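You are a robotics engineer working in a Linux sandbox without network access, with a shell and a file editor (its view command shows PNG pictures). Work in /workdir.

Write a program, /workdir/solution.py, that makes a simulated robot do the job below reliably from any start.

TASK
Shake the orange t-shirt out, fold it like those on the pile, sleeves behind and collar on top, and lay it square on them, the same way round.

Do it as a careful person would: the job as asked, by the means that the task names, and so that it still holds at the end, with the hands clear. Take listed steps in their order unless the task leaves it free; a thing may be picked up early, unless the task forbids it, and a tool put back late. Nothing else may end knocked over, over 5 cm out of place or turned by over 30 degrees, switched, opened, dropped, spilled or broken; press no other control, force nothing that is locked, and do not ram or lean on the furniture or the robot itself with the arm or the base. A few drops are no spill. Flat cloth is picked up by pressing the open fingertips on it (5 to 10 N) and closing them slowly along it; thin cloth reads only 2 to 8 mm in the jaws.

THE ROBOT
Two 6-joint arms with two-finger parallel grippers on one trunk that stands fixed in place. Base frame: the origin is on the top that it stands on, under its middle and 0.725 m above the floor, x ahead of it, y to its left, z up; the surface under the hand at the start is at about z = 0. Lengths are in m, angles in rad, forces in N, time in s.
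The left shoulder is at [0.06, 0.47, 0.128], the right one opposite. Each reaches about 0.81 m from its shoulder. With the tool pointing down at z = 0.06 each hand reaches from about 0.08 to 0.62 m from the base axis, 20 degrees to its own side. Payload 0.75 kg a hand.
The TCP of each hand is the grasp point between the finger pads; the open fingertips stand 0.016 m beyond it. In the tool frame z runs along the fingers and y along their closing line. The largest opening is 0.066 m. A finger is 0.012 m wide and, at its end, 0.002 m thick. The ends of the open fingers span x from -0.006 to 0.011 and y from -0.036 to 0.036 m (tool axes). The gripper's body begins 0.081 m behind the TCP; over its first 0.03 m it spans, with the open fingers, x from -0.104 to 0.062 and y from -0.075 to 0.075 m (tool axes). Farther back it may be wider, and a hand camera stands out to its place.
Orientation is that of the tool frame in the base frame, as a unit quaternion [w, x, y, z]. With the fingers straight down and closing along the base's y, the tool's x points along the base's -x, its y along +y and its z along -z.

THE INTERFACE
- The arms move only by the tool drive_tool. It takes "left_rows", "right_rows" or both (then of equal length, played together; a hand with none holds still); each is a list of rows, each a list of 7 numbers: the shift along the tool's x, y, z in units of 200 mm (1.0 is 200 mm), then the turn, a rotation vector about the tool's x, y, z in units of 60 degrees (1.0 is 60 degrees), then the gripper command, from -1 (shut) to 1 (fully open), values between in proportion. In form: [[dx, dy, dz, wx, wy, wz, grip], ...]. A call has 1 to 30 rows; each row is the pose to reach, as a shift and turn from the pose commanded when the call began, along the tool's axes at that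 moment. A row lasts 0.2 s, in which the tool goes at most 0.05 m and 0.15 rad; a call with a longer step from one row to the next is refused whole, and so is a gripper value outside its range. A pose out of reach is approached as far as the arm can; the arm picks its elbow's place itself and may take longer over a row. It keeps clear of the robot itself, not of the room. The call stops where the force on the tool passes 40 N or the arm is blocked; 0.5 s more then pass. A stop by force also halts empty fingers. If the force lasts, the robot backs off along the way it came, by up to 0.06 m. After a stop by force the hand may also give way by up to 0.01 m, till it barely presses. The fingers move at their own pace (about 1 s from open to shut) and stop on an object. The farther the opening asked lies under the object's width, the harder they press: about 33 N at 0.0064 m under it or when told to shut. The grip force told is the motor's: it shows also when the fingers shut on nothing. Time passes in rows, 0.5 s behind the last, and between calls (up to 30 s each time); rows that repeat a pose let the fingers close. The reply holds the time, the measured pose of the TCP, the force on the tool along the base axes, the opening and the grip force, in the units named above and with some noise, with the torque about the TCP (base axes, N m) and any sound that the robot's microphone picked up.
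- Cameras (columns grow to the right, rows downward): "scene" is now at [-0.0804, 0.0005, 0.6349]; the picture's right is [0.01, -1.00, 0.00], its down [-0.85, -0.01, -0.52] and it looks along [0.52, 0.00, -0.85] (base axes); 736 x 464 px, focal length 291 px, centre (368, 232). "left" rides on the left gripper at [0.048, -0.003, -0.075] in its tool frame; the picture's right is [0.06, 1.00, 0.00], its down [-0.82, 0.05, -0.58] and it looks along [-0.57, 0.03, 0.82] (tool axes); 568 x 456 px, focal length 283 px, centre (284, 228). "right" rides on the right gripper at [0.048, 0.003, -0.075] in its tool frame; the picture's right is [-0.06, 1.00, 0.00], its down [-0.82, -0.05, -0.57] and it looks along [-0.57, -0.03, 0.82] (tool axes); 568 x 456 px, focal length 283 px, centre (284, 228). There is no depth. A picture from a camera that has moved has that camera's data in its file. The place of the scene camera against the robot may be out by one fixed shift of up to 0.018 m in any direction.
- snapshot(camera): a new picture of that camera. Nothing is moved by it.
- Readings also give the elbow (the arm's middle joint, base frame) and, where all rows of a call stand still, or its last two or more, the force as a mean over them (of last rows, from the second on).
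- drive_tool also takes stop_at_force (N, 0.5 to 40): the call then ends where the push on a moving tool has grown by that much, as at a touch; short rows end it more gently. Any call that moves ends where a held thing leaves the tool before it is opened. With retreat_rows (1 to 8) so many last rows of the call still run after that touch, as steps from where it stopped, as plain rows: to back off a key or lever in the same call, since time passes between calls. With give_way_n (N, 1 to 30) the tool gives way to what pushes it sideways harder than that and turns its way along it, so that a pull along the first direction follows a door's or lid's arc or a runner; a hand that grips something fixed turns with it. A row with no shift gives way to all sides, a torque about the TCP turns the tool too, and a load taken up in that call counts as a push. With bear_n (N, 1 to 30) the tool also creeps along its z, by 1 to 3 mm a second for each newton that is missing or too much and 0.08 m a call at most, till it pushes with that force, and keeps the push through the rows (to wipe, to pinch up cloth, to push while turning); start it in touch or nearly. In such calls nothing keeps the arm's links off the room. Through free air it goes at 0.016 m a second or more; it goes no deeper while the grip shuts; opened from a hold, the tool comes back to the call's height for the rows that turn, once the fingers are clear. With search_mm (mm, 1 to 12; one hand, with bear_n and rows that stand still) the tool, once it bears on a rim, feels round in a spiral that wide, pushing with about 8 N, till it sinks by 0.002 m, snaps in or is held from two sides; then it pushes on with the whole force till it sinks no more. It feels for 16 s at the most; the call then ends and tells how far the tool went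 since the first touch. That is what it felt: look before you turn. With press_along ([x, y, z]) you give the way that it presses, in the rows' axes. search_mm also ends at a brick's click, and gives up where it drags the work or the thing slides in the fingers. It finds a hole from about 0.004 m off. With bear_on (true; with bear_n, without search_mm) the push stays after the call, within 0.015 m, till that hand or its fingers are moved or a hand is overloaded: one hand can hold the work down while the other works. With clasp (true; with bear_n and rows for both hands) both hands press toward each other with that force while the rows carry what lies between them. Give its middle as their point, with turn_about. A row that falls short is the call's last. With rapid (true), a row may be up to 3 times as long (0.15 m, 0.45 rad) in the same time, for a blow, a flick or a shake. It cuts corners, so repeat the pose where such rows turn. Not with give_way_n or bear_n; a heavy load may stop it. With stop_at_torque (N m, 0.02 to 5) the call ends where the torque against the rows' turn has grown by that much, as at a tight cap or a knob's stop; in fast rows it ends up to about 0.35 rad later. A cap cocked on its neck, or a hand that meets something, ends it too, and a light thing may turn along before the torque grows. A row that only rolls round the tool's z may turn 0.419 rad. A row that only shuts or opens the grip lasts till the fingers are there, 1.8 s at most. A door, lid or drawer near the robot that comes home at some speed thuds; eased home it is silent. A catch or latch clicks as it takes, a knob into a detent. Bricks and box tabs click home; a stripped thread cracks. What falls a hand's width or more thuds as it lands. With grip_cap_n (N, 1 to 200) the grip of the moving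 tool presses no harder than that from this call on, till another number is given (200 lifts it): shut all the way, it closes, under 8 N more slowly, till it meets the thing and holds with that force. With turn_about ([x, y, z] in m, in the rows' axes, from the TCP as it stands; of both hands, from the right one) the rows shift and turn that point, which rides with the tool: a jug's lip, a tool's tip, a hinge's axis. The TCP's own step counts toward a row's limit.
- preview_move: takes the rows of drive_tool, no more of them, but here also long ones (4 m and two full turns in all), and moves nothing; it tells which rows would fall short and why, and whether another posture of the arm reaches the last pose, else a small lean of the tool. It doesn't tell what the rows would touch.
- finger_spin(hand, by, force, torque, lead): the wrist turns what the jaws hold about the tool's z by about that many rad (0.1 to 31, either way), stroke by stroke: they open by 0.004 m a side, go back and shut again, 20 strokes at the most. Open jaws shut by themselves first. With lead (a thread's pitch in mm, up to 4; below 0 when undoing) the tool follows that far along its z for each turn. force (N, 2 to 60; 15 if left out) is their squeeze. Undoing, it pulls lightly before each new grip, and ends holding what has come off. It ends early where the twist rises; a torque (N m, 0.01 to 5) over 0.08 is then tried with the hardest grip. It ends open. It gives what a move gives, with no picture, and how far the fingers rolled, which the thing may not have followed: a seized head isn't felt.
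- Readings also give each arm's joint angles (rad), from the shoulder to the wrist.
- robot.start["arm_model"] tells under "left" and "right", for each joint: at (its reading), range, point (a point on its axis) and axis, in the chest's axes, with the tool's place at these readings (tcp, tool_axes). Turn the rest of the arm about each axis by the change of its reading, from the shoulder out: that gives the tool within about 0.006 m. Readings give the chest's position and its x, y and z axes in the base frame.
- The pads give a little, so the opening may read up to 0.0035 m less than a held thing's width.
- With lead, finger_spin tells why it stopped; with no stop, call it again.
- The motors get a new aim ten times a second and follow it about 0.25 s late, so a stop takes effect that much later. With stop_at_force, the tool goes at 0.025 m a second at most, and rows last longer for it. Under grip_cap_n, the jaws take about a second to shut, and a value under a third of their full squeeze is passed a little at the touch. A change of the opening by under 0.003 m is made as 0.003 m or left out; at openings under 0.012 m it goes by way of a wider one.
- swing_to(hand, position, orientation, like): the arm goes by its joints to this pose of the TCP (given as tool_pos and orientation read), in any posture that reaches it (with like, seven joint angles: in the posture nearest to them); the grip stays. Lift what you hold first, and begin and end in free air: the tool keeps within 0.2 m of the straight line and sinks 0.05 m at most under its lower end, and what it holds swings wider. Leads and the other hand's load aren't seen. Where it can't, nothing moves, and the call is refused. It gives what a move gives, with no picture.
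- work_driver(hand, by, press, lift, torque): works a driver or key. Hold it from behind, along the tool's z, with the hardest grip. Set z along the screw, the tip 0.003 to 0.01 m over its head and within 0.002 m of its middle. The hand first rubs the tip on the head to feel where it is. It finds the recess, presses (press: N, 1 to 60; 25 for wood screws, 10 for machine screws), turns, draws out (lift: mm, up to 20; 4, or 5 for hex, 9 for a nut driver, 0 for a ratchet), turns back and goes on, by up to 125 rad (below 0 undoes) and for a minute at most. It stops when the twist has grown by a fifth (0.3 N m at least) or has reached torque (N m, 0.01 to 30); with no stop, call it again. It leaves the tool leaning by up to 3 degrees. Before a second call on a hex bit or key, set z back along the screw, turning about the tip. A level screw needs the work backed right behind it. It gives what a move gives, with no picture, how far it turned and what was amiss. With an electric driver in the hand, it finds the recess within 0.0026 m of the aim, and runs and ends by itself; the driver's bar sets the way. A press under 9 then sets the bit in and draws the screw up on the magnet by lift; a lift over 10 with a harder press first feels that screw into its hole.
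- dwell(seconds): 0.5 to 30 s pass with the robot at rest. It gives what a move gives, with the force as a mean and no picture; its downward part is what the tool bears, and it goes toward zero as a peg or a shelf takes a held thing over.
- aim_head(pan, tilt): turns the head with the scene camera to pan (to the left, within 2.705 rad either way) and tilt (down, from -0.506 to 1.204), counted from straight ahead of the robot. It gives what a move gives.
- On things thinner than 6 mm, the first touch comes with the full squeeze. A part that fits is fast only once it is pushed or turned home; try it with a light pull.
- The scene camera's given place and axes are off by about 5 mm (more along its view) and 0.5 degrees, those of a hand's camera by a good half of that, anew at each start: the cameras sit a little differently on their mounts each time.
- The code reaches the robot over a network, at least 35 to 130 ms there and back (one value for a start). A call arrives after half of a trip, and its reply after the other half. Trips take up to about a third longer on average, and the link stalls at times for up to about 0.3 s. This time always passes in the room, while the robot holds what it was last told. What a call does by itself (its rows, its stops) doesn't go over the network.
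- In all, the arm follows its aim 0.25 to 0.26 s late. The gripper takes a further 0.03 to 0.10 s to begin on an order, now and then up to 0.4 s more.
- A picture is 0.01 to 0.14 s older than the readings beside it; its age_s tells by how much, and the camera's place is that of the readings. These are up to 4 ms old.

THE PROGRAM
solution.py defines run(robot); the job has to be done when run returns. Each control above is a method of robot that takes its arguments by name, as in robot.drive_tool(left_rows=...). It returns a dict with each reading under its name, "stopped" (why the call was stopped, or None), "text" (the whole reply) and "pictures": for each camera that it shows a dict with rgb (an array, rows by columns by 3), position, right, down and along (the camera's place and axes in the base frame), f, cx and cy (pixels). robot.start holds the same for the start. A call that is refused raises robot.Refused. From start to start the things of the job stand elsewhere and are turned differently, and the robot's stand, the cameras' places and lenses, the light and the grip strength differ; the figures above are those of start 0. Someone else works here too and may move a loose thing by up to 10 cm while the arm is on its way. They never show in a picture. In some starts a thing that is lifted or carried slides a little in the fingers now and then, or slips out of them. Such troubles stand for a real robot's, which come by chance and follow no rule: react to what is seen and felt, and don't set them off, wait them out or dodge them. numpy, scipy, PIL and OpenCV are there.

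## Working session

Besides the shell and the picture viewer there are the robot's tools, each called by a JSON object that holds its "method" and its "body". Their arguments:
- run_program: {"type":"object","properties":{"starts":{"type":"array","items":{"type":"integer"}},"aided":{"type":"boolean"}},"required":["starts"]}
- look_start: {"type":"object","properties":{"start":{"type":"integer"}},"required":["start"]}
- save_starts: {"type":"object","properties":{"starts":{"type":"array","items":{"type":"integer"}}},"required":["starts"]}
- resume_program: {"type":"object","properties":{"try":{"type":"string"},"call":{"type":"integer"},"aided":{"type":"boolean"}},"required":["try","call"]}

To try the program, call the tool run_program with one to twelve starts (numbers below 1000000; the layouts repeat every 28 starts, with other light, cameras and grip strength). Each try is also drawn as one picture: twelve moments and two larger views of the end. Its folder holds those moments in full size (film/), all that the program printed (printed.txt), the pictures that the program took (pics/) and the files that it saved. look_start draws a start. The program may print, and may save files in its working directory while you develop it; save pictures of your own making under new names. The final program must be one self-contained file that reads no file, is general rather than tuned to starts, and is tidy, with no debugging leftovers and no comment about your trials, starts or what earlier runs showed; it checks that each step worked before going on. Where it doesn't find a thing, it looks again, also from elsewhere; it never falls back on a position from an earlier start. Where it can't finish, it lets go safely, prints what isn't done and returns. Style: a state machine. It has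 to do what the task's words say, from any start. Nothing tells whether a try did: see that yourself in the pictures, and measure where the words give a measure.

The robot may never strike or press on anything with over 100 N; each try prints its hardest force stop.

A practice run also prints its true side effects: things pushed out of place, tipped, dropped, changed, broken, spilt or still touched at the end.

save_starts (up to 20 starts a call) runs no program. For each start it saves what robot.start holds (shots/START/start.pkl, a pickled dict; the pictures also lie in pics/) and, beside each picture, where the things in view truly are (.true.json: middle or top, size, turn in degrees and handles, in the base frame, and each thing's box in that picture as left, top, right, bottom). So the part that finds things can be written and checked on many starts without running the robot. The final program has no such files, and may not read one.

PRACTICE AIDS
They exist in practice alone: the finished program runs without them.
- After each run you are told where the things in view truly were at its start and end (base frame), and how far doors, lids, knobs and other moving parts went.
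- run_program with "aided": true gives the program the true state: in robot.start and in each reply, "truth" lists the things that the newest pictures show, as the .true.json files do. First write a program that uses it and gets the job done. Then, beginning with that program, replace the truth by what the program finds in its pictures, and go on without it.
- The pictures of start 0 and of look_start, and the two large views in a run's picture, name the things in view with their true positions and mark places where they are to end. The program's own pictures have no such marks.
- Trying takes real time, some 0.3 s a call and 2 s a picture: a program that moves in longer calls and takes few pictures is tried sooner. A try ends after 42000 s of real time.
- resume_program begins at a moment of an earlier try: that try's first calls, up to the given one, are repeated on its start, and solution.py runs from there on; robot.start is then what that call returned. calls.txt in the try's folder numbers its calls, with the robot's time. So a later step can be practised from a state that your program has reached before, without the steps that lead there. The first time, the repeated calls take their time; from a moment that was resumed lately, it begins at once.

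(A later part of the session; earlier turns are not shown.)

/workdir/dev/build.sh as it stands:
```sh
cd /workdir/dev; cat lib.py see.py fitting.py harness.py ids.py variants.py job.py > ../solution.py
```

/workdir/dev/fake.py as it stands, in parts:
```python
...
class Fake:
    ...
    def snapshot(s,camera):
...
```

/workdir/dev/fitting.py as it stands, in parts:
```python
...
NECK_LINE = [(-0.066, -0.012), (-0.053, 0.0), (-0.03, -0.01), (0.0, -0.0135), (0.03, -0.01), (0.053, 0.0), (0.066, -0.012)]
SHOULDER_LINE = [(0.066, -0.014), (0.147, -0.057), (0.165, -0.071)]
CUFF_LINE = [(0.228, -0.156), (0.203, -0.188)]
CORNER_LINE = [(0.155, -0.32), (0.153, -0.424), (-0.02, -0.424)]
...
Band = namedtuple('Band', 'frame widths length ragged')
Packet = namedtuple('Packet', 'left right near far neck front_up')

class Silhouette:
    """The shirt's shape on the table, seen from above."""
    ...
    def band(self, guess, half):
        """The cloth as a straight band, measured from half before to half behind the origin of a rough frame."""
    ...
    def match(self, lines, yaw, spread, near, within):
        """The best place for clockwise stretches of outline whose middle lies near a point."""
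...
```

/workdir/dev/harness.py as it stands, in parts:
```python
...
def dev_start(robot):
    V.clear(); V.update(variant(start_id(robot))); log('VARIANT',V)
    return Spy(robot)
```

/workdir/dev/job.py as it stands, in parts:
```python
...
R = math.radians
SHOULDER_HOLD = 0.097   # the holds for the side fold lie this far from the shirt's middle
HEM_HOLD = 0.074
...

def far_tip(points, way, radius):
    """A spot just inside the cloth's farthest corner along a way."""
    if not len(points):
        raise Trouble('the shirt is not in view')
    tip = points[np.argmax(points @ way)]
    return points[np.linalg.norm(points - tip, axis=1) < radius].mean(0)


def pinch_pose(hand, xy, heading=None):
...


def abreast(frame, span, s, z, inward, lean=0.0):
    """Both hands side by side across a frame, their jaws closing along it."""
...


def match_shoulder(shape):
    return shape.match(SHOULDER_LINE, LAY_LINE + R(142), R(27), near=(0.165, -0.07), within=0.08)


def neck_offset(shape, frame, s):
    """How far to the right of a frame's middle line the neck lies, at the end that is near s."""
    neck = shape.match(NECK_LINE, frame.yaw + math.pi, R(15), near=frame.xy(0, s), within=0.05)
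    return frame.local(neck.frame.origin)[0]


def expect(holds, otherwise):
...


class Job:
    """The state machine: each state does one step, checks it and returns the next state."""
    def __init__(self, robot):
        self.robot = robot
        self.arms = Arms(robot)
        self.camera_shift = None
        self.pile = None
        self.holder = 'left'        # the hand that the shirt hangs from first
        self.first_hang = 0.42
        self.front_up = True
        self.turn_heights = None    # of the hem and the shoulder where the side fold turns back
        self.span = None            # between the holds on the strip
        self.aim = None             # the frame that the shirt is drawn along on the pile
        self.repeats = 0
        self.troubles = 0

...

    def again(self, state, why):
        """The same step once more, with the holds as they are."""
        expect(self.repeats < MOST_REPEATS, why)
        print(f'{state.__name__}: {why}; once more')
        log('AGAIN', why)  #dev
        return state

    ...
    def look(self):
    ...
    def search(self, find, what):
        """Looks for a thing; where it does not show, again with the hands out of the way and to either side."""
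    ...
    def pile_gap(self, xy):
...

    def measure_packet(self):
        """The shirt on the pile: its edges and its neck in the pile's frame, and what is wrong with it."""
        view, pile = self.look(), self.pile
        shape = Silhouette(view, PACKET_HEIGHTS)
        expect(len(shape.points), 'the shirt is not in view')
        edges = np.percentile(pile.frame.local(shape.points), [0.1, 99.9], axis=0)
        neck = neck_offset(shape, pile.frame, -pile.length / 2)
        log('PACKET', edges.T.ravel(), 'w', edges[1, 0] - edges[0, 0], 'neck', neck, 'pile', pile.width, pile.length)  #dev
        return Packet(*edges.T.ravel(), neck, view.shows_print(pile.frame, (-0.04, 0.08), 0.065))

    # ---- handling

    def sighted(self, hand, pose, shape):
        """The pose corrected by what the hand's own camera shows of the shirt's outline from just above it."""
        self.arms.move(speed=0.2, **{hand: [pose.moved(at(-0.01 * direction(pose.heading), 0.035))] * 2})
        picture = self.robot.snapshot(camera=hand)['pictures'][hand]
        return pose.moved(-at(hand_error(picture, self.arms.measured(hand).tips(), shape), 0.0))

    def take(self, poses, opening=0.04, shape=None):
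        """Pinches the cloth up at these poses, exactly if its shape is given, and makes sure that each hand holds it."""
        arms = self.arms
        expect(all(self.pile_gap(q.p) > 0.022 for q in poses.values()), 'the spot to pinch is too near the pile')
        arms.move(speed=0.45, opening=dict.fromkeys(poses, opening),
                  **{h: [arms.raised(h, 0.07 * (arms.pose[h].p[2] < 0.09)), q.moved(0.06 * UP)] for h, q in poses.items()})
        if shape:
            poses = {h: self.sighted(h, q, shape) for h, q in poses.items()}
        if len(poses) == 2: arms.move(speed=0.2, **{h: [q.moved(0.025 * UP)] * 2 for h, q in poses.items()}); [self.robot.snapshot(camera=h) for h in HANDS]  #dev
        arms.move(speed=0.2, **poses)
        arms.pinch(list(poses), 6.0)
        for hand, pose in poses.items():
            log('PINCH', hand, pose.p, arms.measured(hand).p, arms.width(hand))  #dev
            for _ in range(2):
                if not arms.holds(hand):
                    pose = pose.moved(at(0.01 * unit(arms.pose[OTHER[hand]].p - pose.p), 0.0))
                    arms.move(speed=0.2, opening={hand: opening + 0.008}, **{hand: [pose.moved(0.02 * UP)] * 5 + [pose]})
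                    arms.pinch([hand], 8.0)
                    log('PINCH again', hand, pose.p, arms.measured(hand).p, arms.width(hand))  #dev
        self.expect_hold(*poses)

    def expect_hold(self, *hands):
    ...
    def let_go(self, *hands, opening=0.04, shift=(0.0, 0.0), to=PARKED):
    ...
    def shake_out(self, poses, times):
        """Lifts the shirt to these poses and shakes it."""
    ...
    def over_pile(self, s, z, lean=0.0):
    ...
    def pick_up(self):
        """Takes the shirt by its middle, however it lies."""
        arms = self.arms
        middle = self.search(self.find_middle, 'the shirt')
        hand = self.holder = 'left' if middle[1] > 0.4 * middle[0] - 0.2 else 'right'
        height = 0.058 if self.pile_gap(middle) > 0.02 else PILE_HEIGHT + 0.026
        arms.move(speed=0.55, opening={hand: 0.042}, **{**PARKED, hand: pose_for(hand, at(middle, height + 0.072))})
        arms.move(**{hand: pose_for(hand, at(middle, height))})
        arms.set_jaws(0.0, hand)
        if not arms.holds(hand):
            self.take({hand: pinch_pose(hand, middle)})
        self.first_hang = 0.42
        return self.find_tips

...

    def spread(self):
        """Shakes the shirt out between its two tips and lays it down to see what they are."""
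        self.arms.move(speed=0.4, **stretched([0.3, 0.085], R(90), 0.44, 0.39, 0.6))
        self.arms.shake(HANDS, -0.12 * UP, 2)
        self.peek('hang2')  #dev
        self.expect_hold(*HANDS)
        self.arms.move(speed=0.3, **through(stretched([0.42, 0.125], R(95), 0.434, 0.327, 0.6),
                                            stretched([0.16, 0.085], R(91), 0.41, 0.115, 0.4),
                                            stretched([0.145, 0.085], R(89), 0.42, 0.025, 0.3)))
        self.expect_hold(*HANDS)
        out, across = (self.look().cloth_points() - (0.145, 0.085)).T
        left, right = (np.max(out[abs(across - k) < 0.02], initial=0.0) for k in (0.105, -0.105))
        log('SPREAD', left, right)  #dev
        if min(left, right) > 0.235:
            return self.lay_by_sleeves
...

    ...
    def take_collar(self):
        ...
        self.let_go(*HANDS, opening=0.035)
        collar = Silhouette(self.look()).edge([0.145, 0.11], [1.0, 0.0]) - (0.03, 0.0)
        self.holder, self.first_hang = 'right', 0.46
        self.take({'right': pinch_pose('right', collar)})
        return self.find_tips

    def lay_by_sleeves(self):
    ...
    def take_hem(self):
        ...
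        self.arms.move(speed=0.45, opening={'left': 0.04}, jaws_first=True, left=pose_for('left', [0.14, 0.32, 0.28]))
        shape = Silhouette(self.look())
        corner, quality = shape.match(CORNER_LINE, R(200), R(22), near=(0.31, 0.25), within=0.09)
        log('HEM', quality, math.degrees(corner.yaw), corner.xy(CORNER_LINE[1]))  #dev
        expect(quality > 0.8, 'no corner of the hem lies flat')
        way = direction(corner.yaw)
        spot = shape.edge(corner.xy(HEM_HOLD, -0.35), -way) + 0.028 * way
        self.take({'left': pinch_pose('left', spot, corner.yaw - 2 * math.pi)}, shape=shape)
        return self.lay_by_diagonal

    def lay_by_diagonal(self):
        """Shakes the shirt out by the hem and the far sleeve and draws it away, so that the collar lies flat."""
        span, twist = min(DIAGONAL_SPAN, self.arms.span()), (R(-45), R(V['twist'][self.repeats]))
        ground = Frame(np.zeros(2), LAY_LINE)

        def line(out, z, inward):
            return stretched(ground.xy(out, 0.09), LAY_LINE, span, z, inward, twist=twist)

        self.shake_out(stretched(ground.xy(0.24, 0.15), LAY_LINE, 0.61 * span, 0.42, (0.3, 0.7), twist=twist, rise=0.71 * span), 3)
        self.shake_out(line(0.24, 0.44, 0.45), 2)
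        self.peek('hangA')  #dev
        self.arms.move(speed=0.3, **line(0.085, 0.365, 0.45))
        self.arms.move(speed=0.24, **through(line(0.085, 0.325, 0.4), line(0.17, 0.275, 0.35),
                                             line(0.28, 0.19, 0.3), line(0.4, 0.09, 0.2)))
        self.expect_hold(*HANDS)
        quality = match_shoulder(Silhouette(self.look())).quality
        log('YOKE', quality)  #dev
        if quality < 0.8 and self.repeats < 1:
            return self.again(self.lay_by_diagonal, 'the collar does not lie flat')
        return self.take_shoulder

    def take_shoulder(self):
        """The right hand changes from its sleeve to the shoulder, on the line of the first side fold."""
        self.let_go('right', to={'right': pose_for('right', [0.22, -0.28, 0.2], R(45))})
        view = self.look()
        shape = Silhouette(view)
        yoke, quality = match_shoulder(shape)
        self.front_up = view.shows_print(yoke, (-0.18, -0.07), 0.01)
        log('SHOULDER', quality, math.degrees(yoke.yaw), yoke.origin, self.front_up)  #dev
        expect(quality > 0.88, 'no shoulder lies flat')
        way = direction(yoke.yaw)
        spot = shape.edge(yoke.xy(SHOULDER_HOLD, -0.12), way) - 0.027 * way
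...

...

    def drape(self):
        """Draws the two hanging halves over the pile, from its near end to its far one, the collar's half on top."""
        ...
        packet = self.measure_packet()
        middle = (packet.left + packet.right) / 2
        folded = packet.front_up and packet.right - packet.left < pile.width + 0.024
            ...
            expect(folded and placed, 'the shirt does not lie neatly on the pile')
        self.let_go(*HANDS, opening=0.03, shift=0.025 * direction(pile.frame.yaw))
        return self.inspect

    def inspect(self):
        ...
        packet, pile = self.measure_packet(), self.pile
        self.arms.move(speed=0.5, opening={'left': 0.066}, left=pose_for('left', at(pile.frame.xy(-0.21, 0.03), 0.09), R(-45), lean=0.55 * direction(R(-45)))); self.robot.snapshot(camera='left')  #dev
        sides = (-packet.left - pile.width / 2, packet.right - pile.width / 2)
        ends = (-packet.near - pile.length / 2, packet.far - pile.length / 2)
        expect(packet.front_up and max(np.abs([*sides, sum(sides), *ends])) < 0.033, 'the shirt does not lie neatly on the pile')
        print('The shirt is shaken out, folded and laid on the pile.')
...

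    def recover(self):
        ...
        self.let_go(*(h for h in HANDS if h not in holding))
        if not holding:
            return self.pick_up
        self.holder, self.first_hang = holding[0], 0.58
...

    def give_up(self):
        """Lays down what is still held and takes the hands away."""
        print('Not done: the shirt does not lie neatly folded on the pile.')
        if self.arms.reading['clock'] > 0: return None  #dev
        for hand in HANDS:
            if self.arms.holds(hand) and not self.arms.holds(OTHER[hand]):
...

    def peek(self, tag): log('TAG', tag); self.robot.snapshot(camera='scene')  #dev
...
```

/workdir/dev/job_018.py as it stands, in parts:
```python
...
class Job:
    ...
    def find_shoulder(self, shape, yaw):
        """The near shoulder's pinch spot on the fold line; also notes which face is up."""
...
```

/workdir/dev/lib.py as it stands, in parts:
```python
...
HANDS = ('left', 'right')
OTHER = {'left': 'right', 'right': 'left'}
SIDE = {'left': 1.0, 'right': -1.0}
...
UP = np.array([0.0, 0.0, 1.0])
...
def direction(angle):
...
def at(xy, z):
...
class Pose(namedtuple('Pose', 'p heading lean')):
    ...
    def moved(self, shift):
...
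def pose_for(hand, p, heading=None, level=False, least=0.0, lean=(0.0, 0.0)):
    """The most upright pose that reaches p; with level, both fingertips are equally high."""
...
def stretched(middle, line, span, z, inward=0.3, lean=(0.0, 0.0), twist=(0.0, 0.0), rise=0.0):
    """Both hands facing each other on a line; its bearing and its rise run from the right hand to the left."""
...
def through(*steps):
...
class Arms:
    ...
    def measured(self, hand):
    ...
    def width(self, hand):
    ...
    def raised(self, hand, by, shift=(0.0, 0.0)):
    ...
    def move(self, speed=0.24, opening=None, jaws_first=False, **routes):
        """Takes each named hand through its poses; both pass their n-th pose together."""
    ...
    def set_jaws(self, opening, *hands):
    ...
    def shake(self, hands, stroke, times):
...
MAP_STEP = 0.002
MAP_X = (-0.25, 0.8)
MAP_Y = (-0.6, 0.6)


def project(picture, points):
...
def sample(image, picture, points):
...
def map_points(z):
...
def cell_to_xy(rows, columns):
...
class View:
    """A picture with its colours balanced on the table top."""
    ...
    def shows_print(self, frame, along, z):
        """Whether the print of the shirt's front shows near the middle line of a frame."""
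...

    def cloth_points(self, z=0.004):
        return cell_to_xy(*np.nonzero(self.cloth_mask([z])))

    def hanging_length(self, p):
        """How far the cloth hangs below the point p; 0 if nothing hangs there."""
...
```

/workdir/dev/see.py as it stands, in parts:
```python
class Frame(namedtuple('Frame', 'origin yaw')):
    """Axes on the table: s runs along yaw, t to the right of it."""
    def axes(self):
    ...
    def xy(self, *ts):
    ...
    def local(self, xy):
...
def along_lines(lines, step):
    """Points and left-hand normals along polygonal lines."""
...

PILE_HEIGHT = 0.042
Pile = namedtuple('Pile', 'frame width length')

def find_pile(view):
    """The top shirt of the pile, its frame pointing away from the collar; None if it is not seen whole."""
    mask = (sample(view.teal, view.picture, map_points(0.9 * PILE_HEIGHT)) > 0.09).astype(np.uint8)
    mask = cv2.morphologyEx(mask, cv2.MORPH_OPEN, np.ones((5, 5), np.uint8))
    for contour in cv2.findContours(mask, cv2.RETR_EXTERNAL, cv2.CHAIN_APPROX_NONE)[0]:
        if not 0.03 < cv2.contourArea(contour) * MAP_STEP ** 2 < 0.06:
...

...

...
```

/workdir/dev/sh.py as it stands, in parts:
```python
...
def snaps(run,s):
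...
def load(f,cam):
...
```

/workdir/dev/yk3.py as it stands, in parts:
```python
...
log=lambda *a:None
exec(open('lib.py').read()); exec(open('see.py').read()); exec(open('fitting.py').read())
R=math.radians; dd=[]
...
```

View /workdir/dev/o.png

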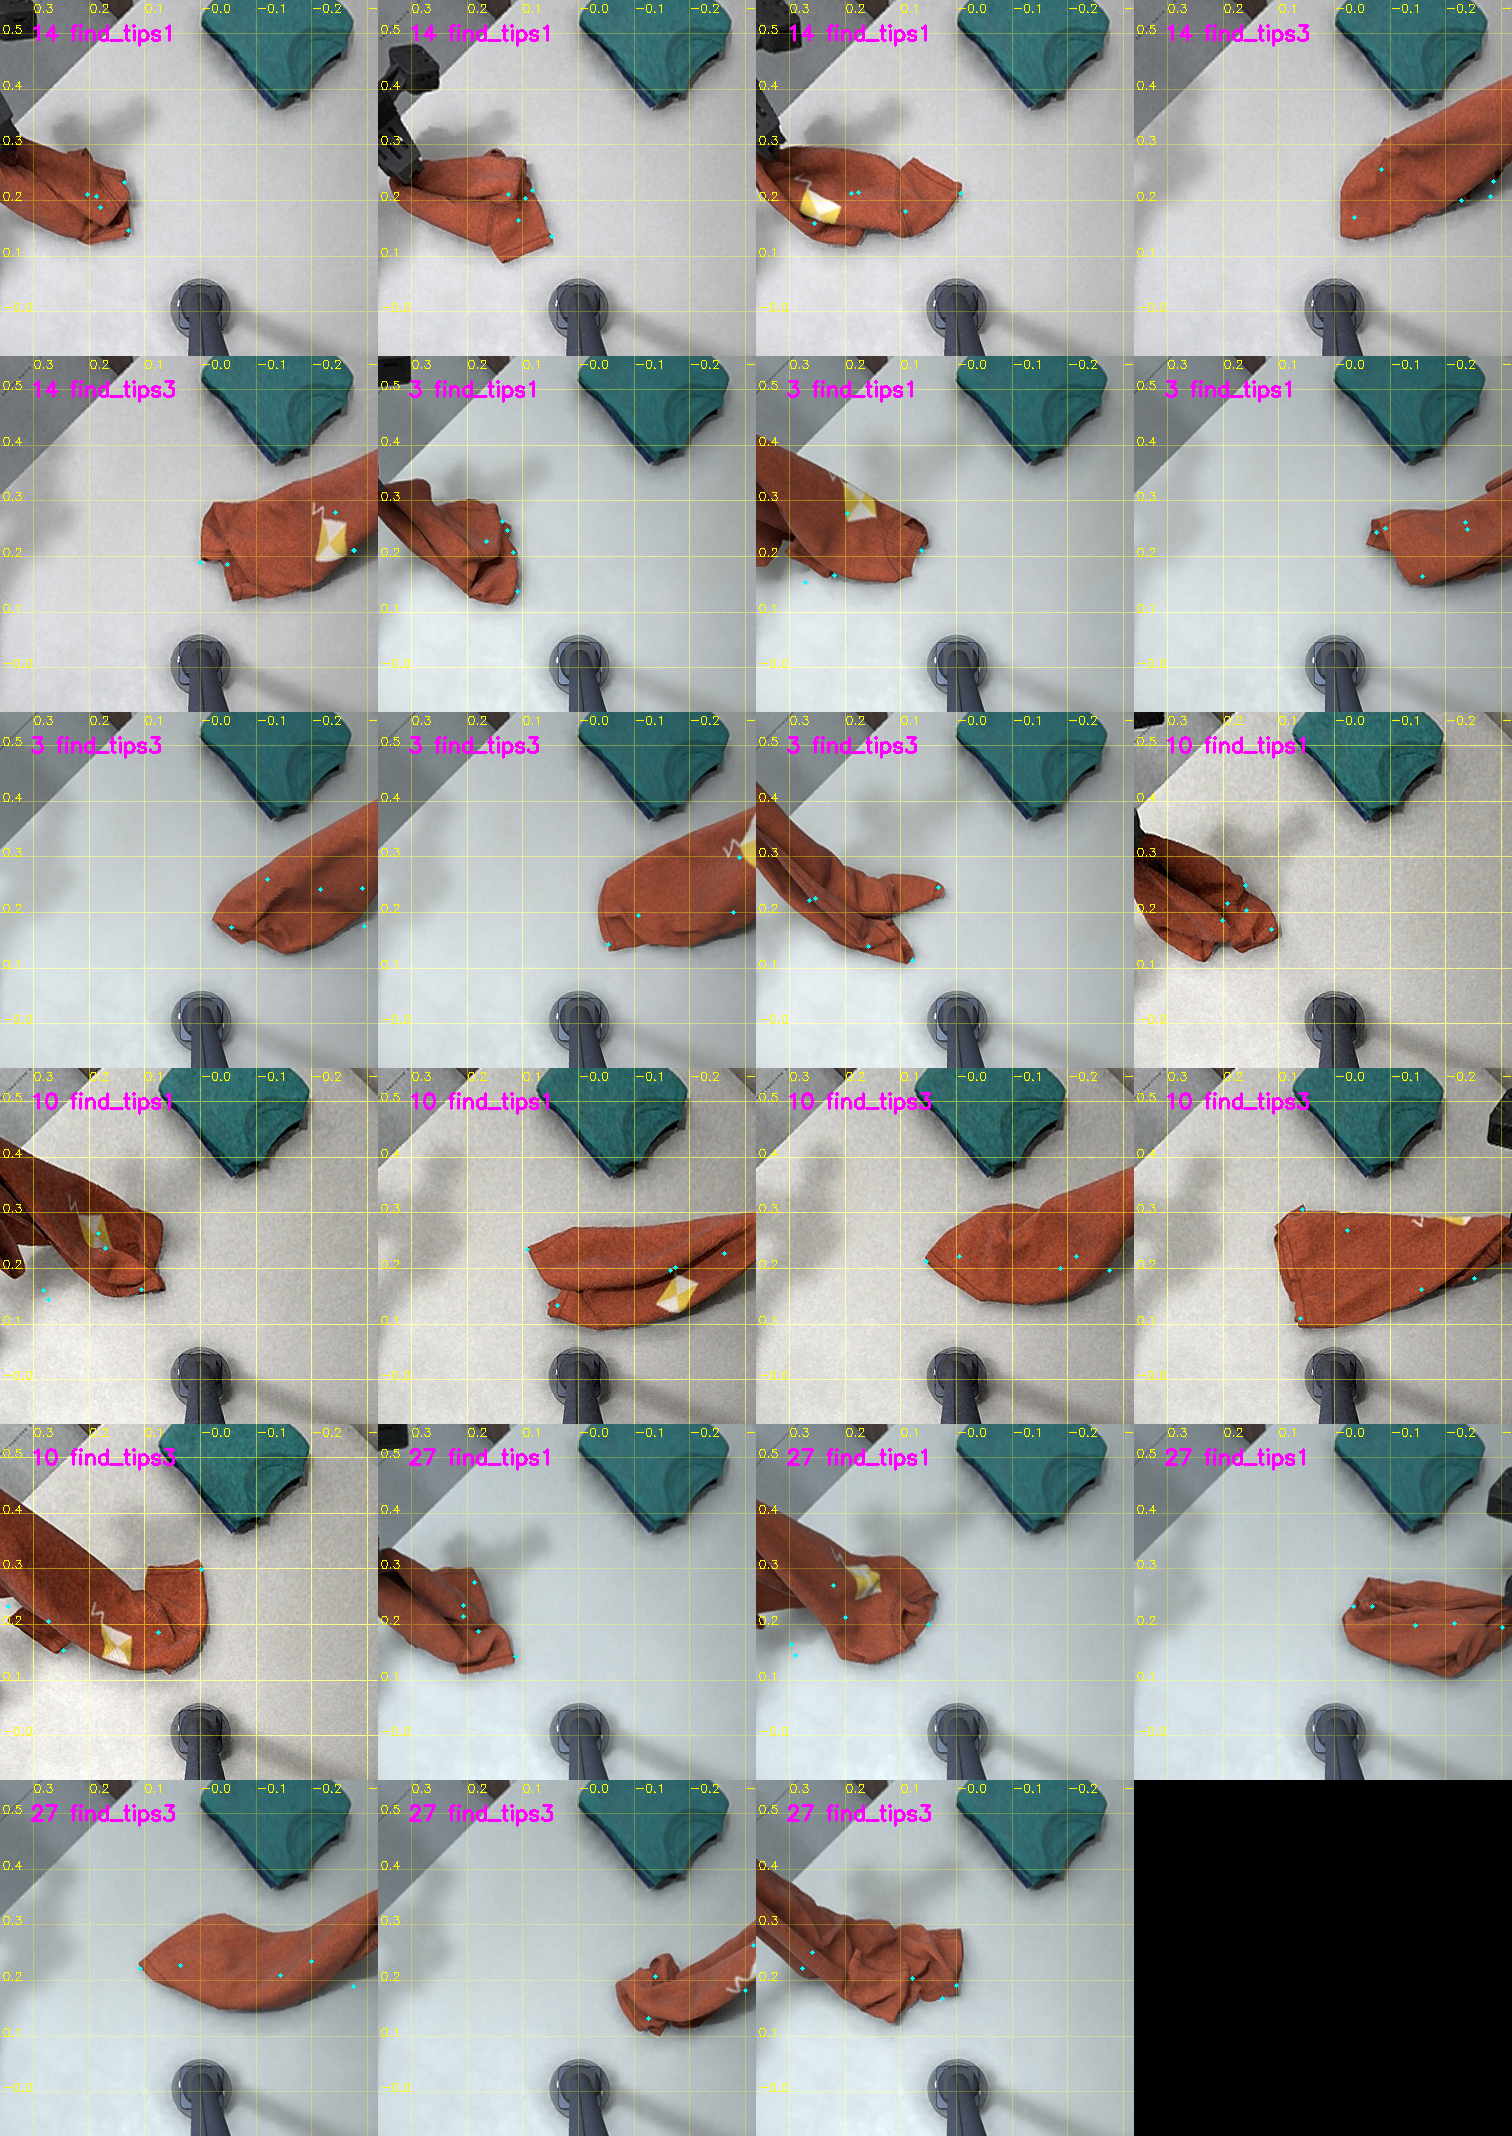

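```bash
cd /workdir/dev; python3 - <<'E'
s=open('job.py').read()
def rep(a,b,n=1):
    global s
    assert s.count(a)>=1,a
    s=s.replace(a,b) if n==0 else s.replace(a,b,n)
def between(a,b,new):
    global s
    i=s.index(a); j=s.index(b,i); s=s[:i]+new+s[j:]
between('SHOULDER_HOLD =','def far_tip','''SHOULDER_HOLD = 0.087   # the holds for the side fold lie this far from the shirt's middle
HEM_HOLD = 0.071
SLEEVE_SPAN = 0.445     # spans between the fingertips that leave the cloth just taut
DIAGONAL_SPAN = 0.384
HELD_LENGTH = 0.362
LAY_LINE = R(70)        # bearing of the line between the hands when the collar is laid out
STRIP = Frame(np.array([0.234, -0.004]), R(62))     # where the shirt is folded to a strip; s runs toward the hem
STRIP_WIDTH = 0.169     # less than the pile's, for the side folds open a little while the strip hangs
STRIP_INSET = 0.042     # the holds at the strip's middle lie this far inside its edges
STRIP_HEIGHTS = (0.004, 0.012)  # heights between which the cloth's outline lies
PACKET_HEIGHTS = (0.046, 0.066)
ALIKE = (0.0, -math.pi)         # the twist that has both hands face the same way, so that they fit close together
PINCH_LEANS = (0.68, -0.03)     # how far the left and the right hand then lean toward the other
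DRAPE_LEANS = (0.75, -0.05)
PARKED = {h: pose_for(h, [0.2, SIDE[h] * 0.4, 0.24]) for h in HANDS}
HEAD_AIMS = ((0.1, 1.08), (-0.4, 0.95), (0.7, 0.95))
FULL_HANG = 0.58        # from this height the shirt hangs clear of the table by any hold
MOST_REPEATS = 2
MOST_TROUBLES = 12
FUSSY_TIME = 520        # so long a small flaw is reason enough to begin anew
PATIENCE = 700          # and so long any other trouble is


''')
between('def match_shoulder','def neck_offset','''def find_shoulder(shape):
    """The shirt's frame by its near shoulder and cuff, or by its collar if that lies flat too; None if neither does."""
    sleeve = shape.match([SHOULDER_LINE, CUFF_LINE], LAY_LINE + R(142), R(27), near=(0.15, 0.05), within=0.08)
    collar = shape.match([NECK_LINE, SHOULDER_LINE], sleeve.frame.yaw, R(8), near=sleeve.frame.xy(0.051, -0.023), within=0.025)
    log('YOKE', sleeve.quality, collar.quality, math.degrees(sleeve.frame.yaw), sleeve.frame.local(collar.frame.origin))  #dev
    if collar.quality > 0.94 and abs(collar.frame.yaw - sleeve.frame.yaw) < R(9):
        return collar.frame
    return sleeve.frame if sleeve.quality > 0.87 and sleeve.frame.yaw < LAY_LINE + R(168) else None


''')
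rep('shape.match(NECK_LINE,','shape.match([NECK_LINE],'); rep('shape.match(CORNER_LINE,','shape.match([CORNER_LINE],')
between("        self.holder = 'left' ","    def again",'''        self.hangs = []             # the hands and heights that the shirt is still to hang from
        self.turn_heights = None    # of the hem and the shoulder where the side fold turns back
        self.held_width = None      # the strip's width to aim at while the hands still hold its edge
        self.strip = None
        self.retakes = 0
        self.span = None            # between the holds on the strip
        self.aim = None             # the frame that the shirt is drawn along on the pile
        self.repeats = 0
        self.troubles = 0

    def step(self, state):
        """Runs one state and gives the next."""
        log('STATE', state.__name__)  #dev
        try:
            following = state()
        except (Trouble, self.robot.Refused) as trouble:
            print(f'{state.__name__}: {trouble}')
            log('TROUBLE', trouble); self.peek('trouble')  #dev
            self.troubles += 1
            if state == self.give_up:
                return None
            following = self.recover if self.within(PATIENCE) else self.give_up
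        self.repeats = self.repeats + 1 if following == state else 0
        return following

    def within(self, seconds):
        return self.arms.reading['clock'] - self.robot.start['clock'] < seconds and self.troubles < MOST_TROUBLES

    def begin_from(self, hand, *heights):
        """Begins to sort the shirt out from this hand's hold; the hands take turns to hang it from these heights."""
        expect(self.within(PATIENCE), 'there is no time to begin anew')
        self.hangs = list(zip((hand, OTHER[hand], hand), heights))
        return self.find_tips

''')
between('    def measure_packet','    # ---- handling','''    def measure_packet(self):
        """The shirt on the pile: its edges and its neck in the pile's frame."""
        view, pile = self.look(), self.pile
        shape = Silhouette(view, PACKET_HEIGHTS)
        expect(len(shape.points), 'the shirt is not in view')
        expect(view.shows_print(pile.frame, (-0.04, 0.08), 0.065), 'the front is not on top')
        astray = self.pile_gap(cell_to_xy(*np.nonzero(view.pile_mask()))) > 0.025
        expect(np.sum(astray) * MAP_STEP ** 2 < 0.001, 'the pile has been moved')
        edges = np.percentile(pile.frame.local(shape.points), [0.1, 99.9], axis=0)
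        neck = neck_offset(shape, pile.frame, -pile.length / 2)
        log('PACKET', edges.T.ravel(), 'w', edges[1, 0] - edges[0, 0], 'neck', neck, 'pile', pile.width, pile.length, np.sum(astray))  #dev
        return Packet(*edges.T.ravel(), neck)

''')
rep("        if len(poses) == 2: arms.move(speed=0.2, **{h: [q.moved(0.025 * UP)] * 2 for h, q in poses.items()}); [self.robot.snapshot(camera=h) for h in HANDS]  #dev\n","")
rep("hand = self.holder = 'left'","hand = 'left'")
between("        self.first_hang = 0.42\n        return self.find_tips","    def spread",'''        return self.begin_from(hand, 0.42, FULL_HANG)

    def find_tips(self):
        """Lets the shirt hang, lays it out in a line and takes its far end with the free hand."""
        arms = self.arms
        hand, height = self.hangs.pop(0)
        free, side = OTHER[hand], SIDE[hand]
        low = {h: arms.pose[h].p[2] < 0.15 for h in HANDS}
        aside = (0.0, -0.08 * side * (abs(arms.pose[free].p[1]) < 0.35))
        arms.move(speed=0.45, opening={free: 0.04}, jaws_first=True,
                  **{hand: [arms.raised(hand, 0.12 * low[hand]), pose_for(hand, [0.21, -side * 0.04, height])],
                     free: [arms.raised(free, 0.1 * low[free], aside), PARKED[free]]})
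        arms.shake([hand], -0.12 * UP, 2)
        length = self.look().hanging_length(arms.measured(hand).p)
        log('LENGTH', length)  #dev
        if length == 0:
            arms.set_jaws(0.04, hand)
        self.expect_hold(hand)
        end = [0.21, side * 0.27, np.clip(length - 0.22, 0.06, height - 0.245)]
        arms.move(speed=0.3, **{hand: [pose_for(hand, [0.21, -side * 0.06, min(height, length + 0.03)]),
                                       pose_for(hand, end, lean=(0.0, -0.35 * side * (end[2] < 0.2)))]})
        self.expect_hold(hand)
        self.take({free: pinch_pose(free, far_tip(self.look().cloth_points(), [0, -side], 0.03))})
        return self.find_tips if self.hangs else self.spread

''')
rep('''        self.holder, self.first_hang = 'right', 0.46
        self.take({'right': pinch_pose('right', collar)})
        return self.find_tips
''','''        self.take({'right': pinch_pose('right', collar)})
        return self.begin_from('right', 0.46, FULL_HANG)
''')
rep("R(V['twist'][self.repeats]))","R(75 + 45 * self.repeats))")
between("        quality = match_shoulder(Silhouette","    def take_shoulder",'''        if not find_shoulder(Silhouette(self.look())) and not self.repeats:
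            return self.again(self.lay_by_diagonal, 'the shoulder does not lie flat')
        return self.take_shoulder

''')
between("        view = self.look()\n        shape = Silhouette(view)\n        yoke","    def drape",'''        shape = Silhouette(self.look())
        yoke = find_shoulder(shape)
        expect(yoke, 'no shoulder lies flat')
        log('SHOULDER', 1.0, math.degrees(yoke.yaw), yoke.origin)  #dev
        way = direction(yoke.yaw)
        spot = shape.edge(yoke.xy(SHOULDER_HOLD, -0.12), way) - 0.027 * way
        self.take({'right': pinch_pose('right', spot, yoke.yaw - math.pi - R(3))}, shape=shape)
        self.turn_heights, self.held_width, self.retakes = np.full(2, STRIP_WIDTH + 0.011), STRIP_WIDTH - 0.004, 0
        return self.fold_sides

    def fold_sides(self):
        """Held along one fold line, the shirt is laid there and back, which puts both sides and sleeves under it."""
        back = -STRIP.axes()[0]
        turn, rise = self.turn_heights.mean(), self.turn_heights[0] - self.turn_heights[1]

        def line(near, z, inward=0.3, lean=0.0, rise=0.0):
            leans = -lean * np.outer((0.35, 0.25), back)
            return stretched(STRIP.origin + near * back, STRIP.yaw, HELD_LENGTH, z, inward, leans, rise=rise)

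        self.shake_out(stretched(STRIP.origin + 0.045, STRIP.yaw, HELD_LENGTH, 0.44, 0.45), 3)
        self.arms.move(speed=0.3, **line(0.075, 0.365, 0.4))
        self.arms.move(speed=0.2, **through(line(0.075, 0.335, 0.4), line(0.02, 0.3), line(-0.06, turn + 0.05, rise=0.6 * rise),
                                            line(-0.135, turn, rise=rise)))
        self.arms.move(speed=0.2, **through(line(-0.07, turn - 0.03, lean=0.4), line(-0.02, 0.087, (0.1, 0.3), 0.9),
                                            line(0.027, 0.04, (0.1, 0.3), 1.0), line(0.082, 0.019, (0.1, 0.3), 1.0)))
        self.expect_hold(*HANDS)
        view = self.look()
        if not view.shows_print(STRIP, (-0.15, -0.03), 0.015):
            print('fold_sides: the back is on top; the shirt is taken the other way round')
            log('AGAIN back up')  #dev
            return self.begin_from('right', 0.52, FULL_HANG)
        widths = Silhouette(view, STRIP_HEIGHTS).band(Frame(STRIP.xy(0, 0.02), STRIP.yaw), 0.09).widths
        excess = np.polyval(np.polyfit(np.linspace(-0.07, 0.11, len(widths)), widths, 1), (0.15, -0.15)) - self.held_width
        creases = view.creases(STRIP, (-0.02, 0.08), (-0.17, 0.0), 0.012)
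        log('HELD', widths, excess, 1e4 * creases, self.turn_heights)  #dev
        if self.repeats < MOST_REPEATS and (creases > 2.5e-4 or any(abs(excess) > (0.012, 0.008))):
            self.turn_heights -= np.clip(0.7 * excess, -0.012, 0.012)
            return self.again(self.fold_sides, 'the sides are not folded evenly')
        self.let_go(*HANDS, opening=0.024, shift=0.018 * back)
        return self.check_strip

    def check_strip(self):
        """With the hands clear, judges the side folds and sees where the pile stands now."""
        view = self.look()
        self.pile = find_pile(view) or self.search(find_pile, 'the pile')
        shape = Silhouette(view, STRIP_HEIGHTS)
        strip = self.strip = shape.band(STRIP, 0.15)
        neck = neck_offset(shape, strip.frame, -strip.length / 2)
        creases = view.creases(strip.frame, (-0.08, 0.08), (-0.17, 0.18), 0.012)
        log('STRIP', strip.frame.origin, math.degrees(strip.frame.yaw), *strip[1:], 'neck', neck, 'creases', 1e4 * creases)  #dev
        expect(0.405 < strip.length < 0.45 and strip.ragged < 0.025 and min(strip.widths) > 0.14, 'the sides are not folded in')
        neat = 0.154 < min(strip.widths) and np.percentile(strip.widths, 75) < 0.178 and strip.ragged < 0.012 and creases < 3.5e-4
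        if V.pop('retake', 0): neat = False  #dev
        if self.within(FUSSY_TIME):
            expect(abs(neck) < 0.017, 'the collar is not in the middle')
            expect(neat or self.retakes < MOST_REPEATS, 'the sides are not folded neatly')
        return self.take_strip if neat or self.retakes == MOST_REPEATS else self.take_fold

    def take_fold(self):
        """Takes the strip again at both ends of its near edge, to lay it once more."""
        strip = self.strip
        excess = np.clip(strip.widths.mean() - STRIP_WIDTH, -0.012, 0.012)
        self.turn_heights -= 0.7 * excess
        self.held_width -= 0.7 * excess
        self.retakes += 1
        log('AGAIN retake')  #dev
        edge = strip.frame.xy(0.012 - strip.widths.mean() / 2, 0.012)
        self.take(stretched(edge, strip.frame.yaw, HELD_LENGTH - 0.008, 0.012, (0.1, 0.3)))
        return self.fold_sides

    def take_strip(self):
        """Pinches the strip at its middle, through both of the sides that lie under it."""
        spot = Frame(self.strip.frame.xy(0, 0.005), self.strip.frame.yaw + R(0.5))
        span = np.clip(np.median(self.strip.widths) - 2 * STRIP_INSET, 0.075, 0.11)
        self.take(abreast(spot, span, 0.0, 0.012, PINCH_LEANS), 0.056)
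        for _ in range(2):
            missed = [h for h in HANDS if self.arms.width(h) < 0.0048]
            if missed:
                log('THIN', missed)  #dev
                self.arms.move(speed=0.2, opening=dict.fromkeys(HANDS, 0.056), jaws_first=True,
                               **abreast(spot, span, 0.0, 0.04, PINCH_LEANS))
                spot = Frame(spot.xy(-0.006 * sum(SIDE[h] for h in missed), 0), spot.yaw)
                span += 0.012 * len(missed)
                self.take(abreast(spot, span, 0.0, 0.012, PINCH_LEANS), 0.056)
        self.span = span + 0.01
        self.arms.move(speed=0.24, **abreast(spot, self.span, 0.0, 0.29, PINCH_LEANS))
        self.expect_hold(*HANDS)
        self.peek('hangP')  #dev
        self.aim = Frame(self.pile.frame.xy(-0.002, -0.003), self.pile.frame.yaw)
        return self.drape

''')
between("        middle = (packet.left + packet.right) / 2","        self.let_go(*HANDS, opening=0.03,",'''        middle, excess = (packet.left + packet.right) / 2, packet.right - packet.left - pile.width
        neat = (excess < 0.022 and abs(middle) + excess / 2 < 0.02 and abs(packet.neck - middle) < 0.021
                and abs(packet.near + pile.length / 2) < 0.022)
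        if not neat and excess < 0.036 and self.repeats < MOST_REPEATS:
            arms.move(speed=0.2, **through(self.over_pile(0.05, 0.115, 0.7 * lean), self.over_pile(-0.02, 0.2, 0.3 * lean),
                                           self.over_pile(-0.1, 0.275)))
            along = -0.5 * (packet.near + pile.length / 2)
            self.aim = Frame(self.aim.xy(np.clip((-0.7 * middle, along), -0.012, 0.012)), self.aim.yaw)
            return self.again(self.drape, 'the shirt does not lie square on the pile')
        expect(neat or not self.within(FUSSY_TIME), 'the shirt does not lie neatly on the pile')
''')
rep("expect(packet.front_up and max(np.abs([*sides, sum(sides), *ends])) < 0.033,","expect(max(np.abs([*sides, sum(sides), *ends])) < 0.028,")
rep("        self.arms.move(speed=0.5, opening={'left': 0.066}, left=pose_for('left', at(pile.frame.xy(-0.21, 0.03), 0.09), R(-45), lean=0.55 * direction(R(-45)))); self.robot.snapshot(camera='left')  #dev\n","")
between("        if not holding:\n","    def give_up",'''        return self.begin_from(holding[0], FULL_HANG, FULL_HANG, FULL_HANG) if holding else self.pick_up

''')
rep("        if self.arms.reading['clock'] > 0: return None  #dev\n","")
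open('job.py','w').write(s)

s=open('fitting.py').read(); rep("'left right near far neck front_up'","'left right near far neck'"); open('fitting.py','w').write(s)
s=open('see.py').read()
rep('''    mask = (sample(view.teal, view.picture, map_points(0.9 * PILE_HEIGHT)) > 0.09).astype(np.uint8)
    mask = cv2.morphologyEx(mask, cv2.MORPH_OPEN, np.ones((5, 5), np.uint8))
    for contour in cv2.findContours(mask,''','''    for contour in cv2.findContours(view.pile_mask(),''')
rep("PILE_HEIGHT = 0.042\n",""); open('see.py','w').write(s)
s=open('lib.py').read()
rep("MAP_Y = (-0.6, 0.6)\n","MAP_Y = (-0.6, 0.6)\nPILE_HEIGHT = 0.042\n")
rep("    def cloth_points(",'''    def pile_mask(self):
        """The cells of the map that show the top shirt of the pile."""
        mask = (sample(self.teal, self.picture, map_points(0.9 * PILE_HEIGHT)) > 0.09).astype(np.uint8)
        return cv2.morphologyEx(mask, cv2.MORPH_OPEN, np.ones((5, 5), np.uint8))

    def cloth_points(''')
open('lib.py','w').write(s)
s=open('harness.py').read()
rep("log('VARIANT',V)","log('VARIANT',V); globals().update({k:v for k,v in V.items() if k.isupper()})"); open('harness.py','w').write(s)
E
cat ids.py | cut -c1-300; cat > t12.py <<'E'
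from fr import *
log=lambda *a:None; V={}
for f in('lib','see','fitting','job'): exec(open(f+'.py').read())
print(along_lines([NECK_LINE,SHOULDER_LINE],.006)[0].mean(0))
for run in('019','020'):
  for s in sorted(int(d.split('start')[1]) for d in glob.glob(f'/workdir/runs/{run}_start*')):
    L,cam=snaps(run,s); P=find_pile(View(load([l for l in L if l[0]=='survey'][0][1],cam))); j=Job.__new__(Job); j.pile=P
    print(run,s,[(t[:5],int(np.sum(j.pile_gap(cell_to_xy(*np.nonzero(View(load(f,cam)).pile_mask())))>.025))) for t,f,T in L if t.startswith(('drape','inspect','survey'))],
      [None if y is None else (1e3*y.local([x for x in T if 'orange' in x['name']][0]['neck'])).round().tolist() for t,f,T in L if t=='take_shoulder' for y in [find_shoulder(Silhouette(View(load(f,cam))))]])
E
python3 t12.py
```

```text
IDS={0: [0.3348, 0.3858, 0.3, -0.4705], 1: [0.3162, 0.4204, 0.2932, -0.4114], 2: [0.2607, 0.3864, 0.3002, -0.4698], 3: [0.3218, 0.3705, 0.3004, -0.4696], 4: [0.3367, 0.4742, 0.3003, -0.4701], 5: [0.2766, 0.3146, 0.2932, -0.4118], 6: [0.3072, 0.3771, 0.2931, -0.4114], 7: [0.2504, 0.3364, 0.2932, -0.4
def start_id(robot):
    v=np.array(list(robot.start['left_tool_pos'][:2])+list(robot.start['right_tool_pos'][:2]))
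    return min(IDS,key=lambda k:np.abs(v-IDS[k]).sum())
[ 0.05166279 -0.02283721]
019 0 [('surve', 0), ('drape', 0), ('inspe', 0)] [[2.0, -11.0]]
019 1 [('surve', 0)] [[-3.0, -9.0]]
019 2 [('surve', 0), ('drape', 0), ('drape', 0), ('inspe', 0)] [[0.0, -8.0]]
019 3 [('surve', 0), ('drape', 0), ('inspe', 0)] [[-0.0, -9.0]]
019 4 [('surve', 0)] []
019 5 [('surve', 0), ('drape', 0), ('inspe', 0)] [[-1.0, -10.0]]
019 6 [('surve', 0), ('drape', 0), ('inspe', 0)] [[1.0, -6.0]]
019 7 [('surve', 0)] [None]
019 8 [('surve', 0), ('drape', 0), ('inspe', 0)] [[3.0, -12.0]]
019 9 [('surve', 0), ('drape', 0), ('drape', 0), ('inspe', 0)] [[0.0, -10.0]]
019 10 [('surve', 0)] []
019 11 [('surve', 0)] [[1.0, -8.0]]
020 0 [('surve', 0), ('drape', 0), ('drape', 0), ('inspe', 0)] [[1.0, -8.0]]
020 3 [('surve', 0), ('drape', 0), ('inspe', 0)] [[15.0, -33.0], [-0.0, -7.0]]
020 4 [('surve', 0)] [[-1.0, -8.0], [22.0, -54.0]]
020 7 [('surve', 0), ('drape', 0)] [[-1.0, -10.0]]
020 9 [('surve', 0), ('drape', 0)] [[-5.0, -8.0], [8.0, -26.0]]
020 10 [('surve', 0), ('drape', 0), ('inspe', 0)] [[4.0, -26.0], [23.0, -44.0]]
020 13 [('surve', 0), ('drape', 0), ('inspe', 0)] [[-0.0, -8.0]]
020 14 [('surve', 0), ('drape', 0)] [[-1.0, -7.0], [4.0, -3.0]]
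020 22 [('surve', 0), ('drape', 0), ('inspe', 0)] [[-2.0, -10.0]]
020 23 [('surve', 0)] [[6.0, -25.0], [22.0, -63.0]]
020 24 [('surve', 0), ('drape', 0), ('inspe', 0)] [[0.0, -9.0]]
020 27 [('surve', 0)] [[13.0, -26.0], None]
```

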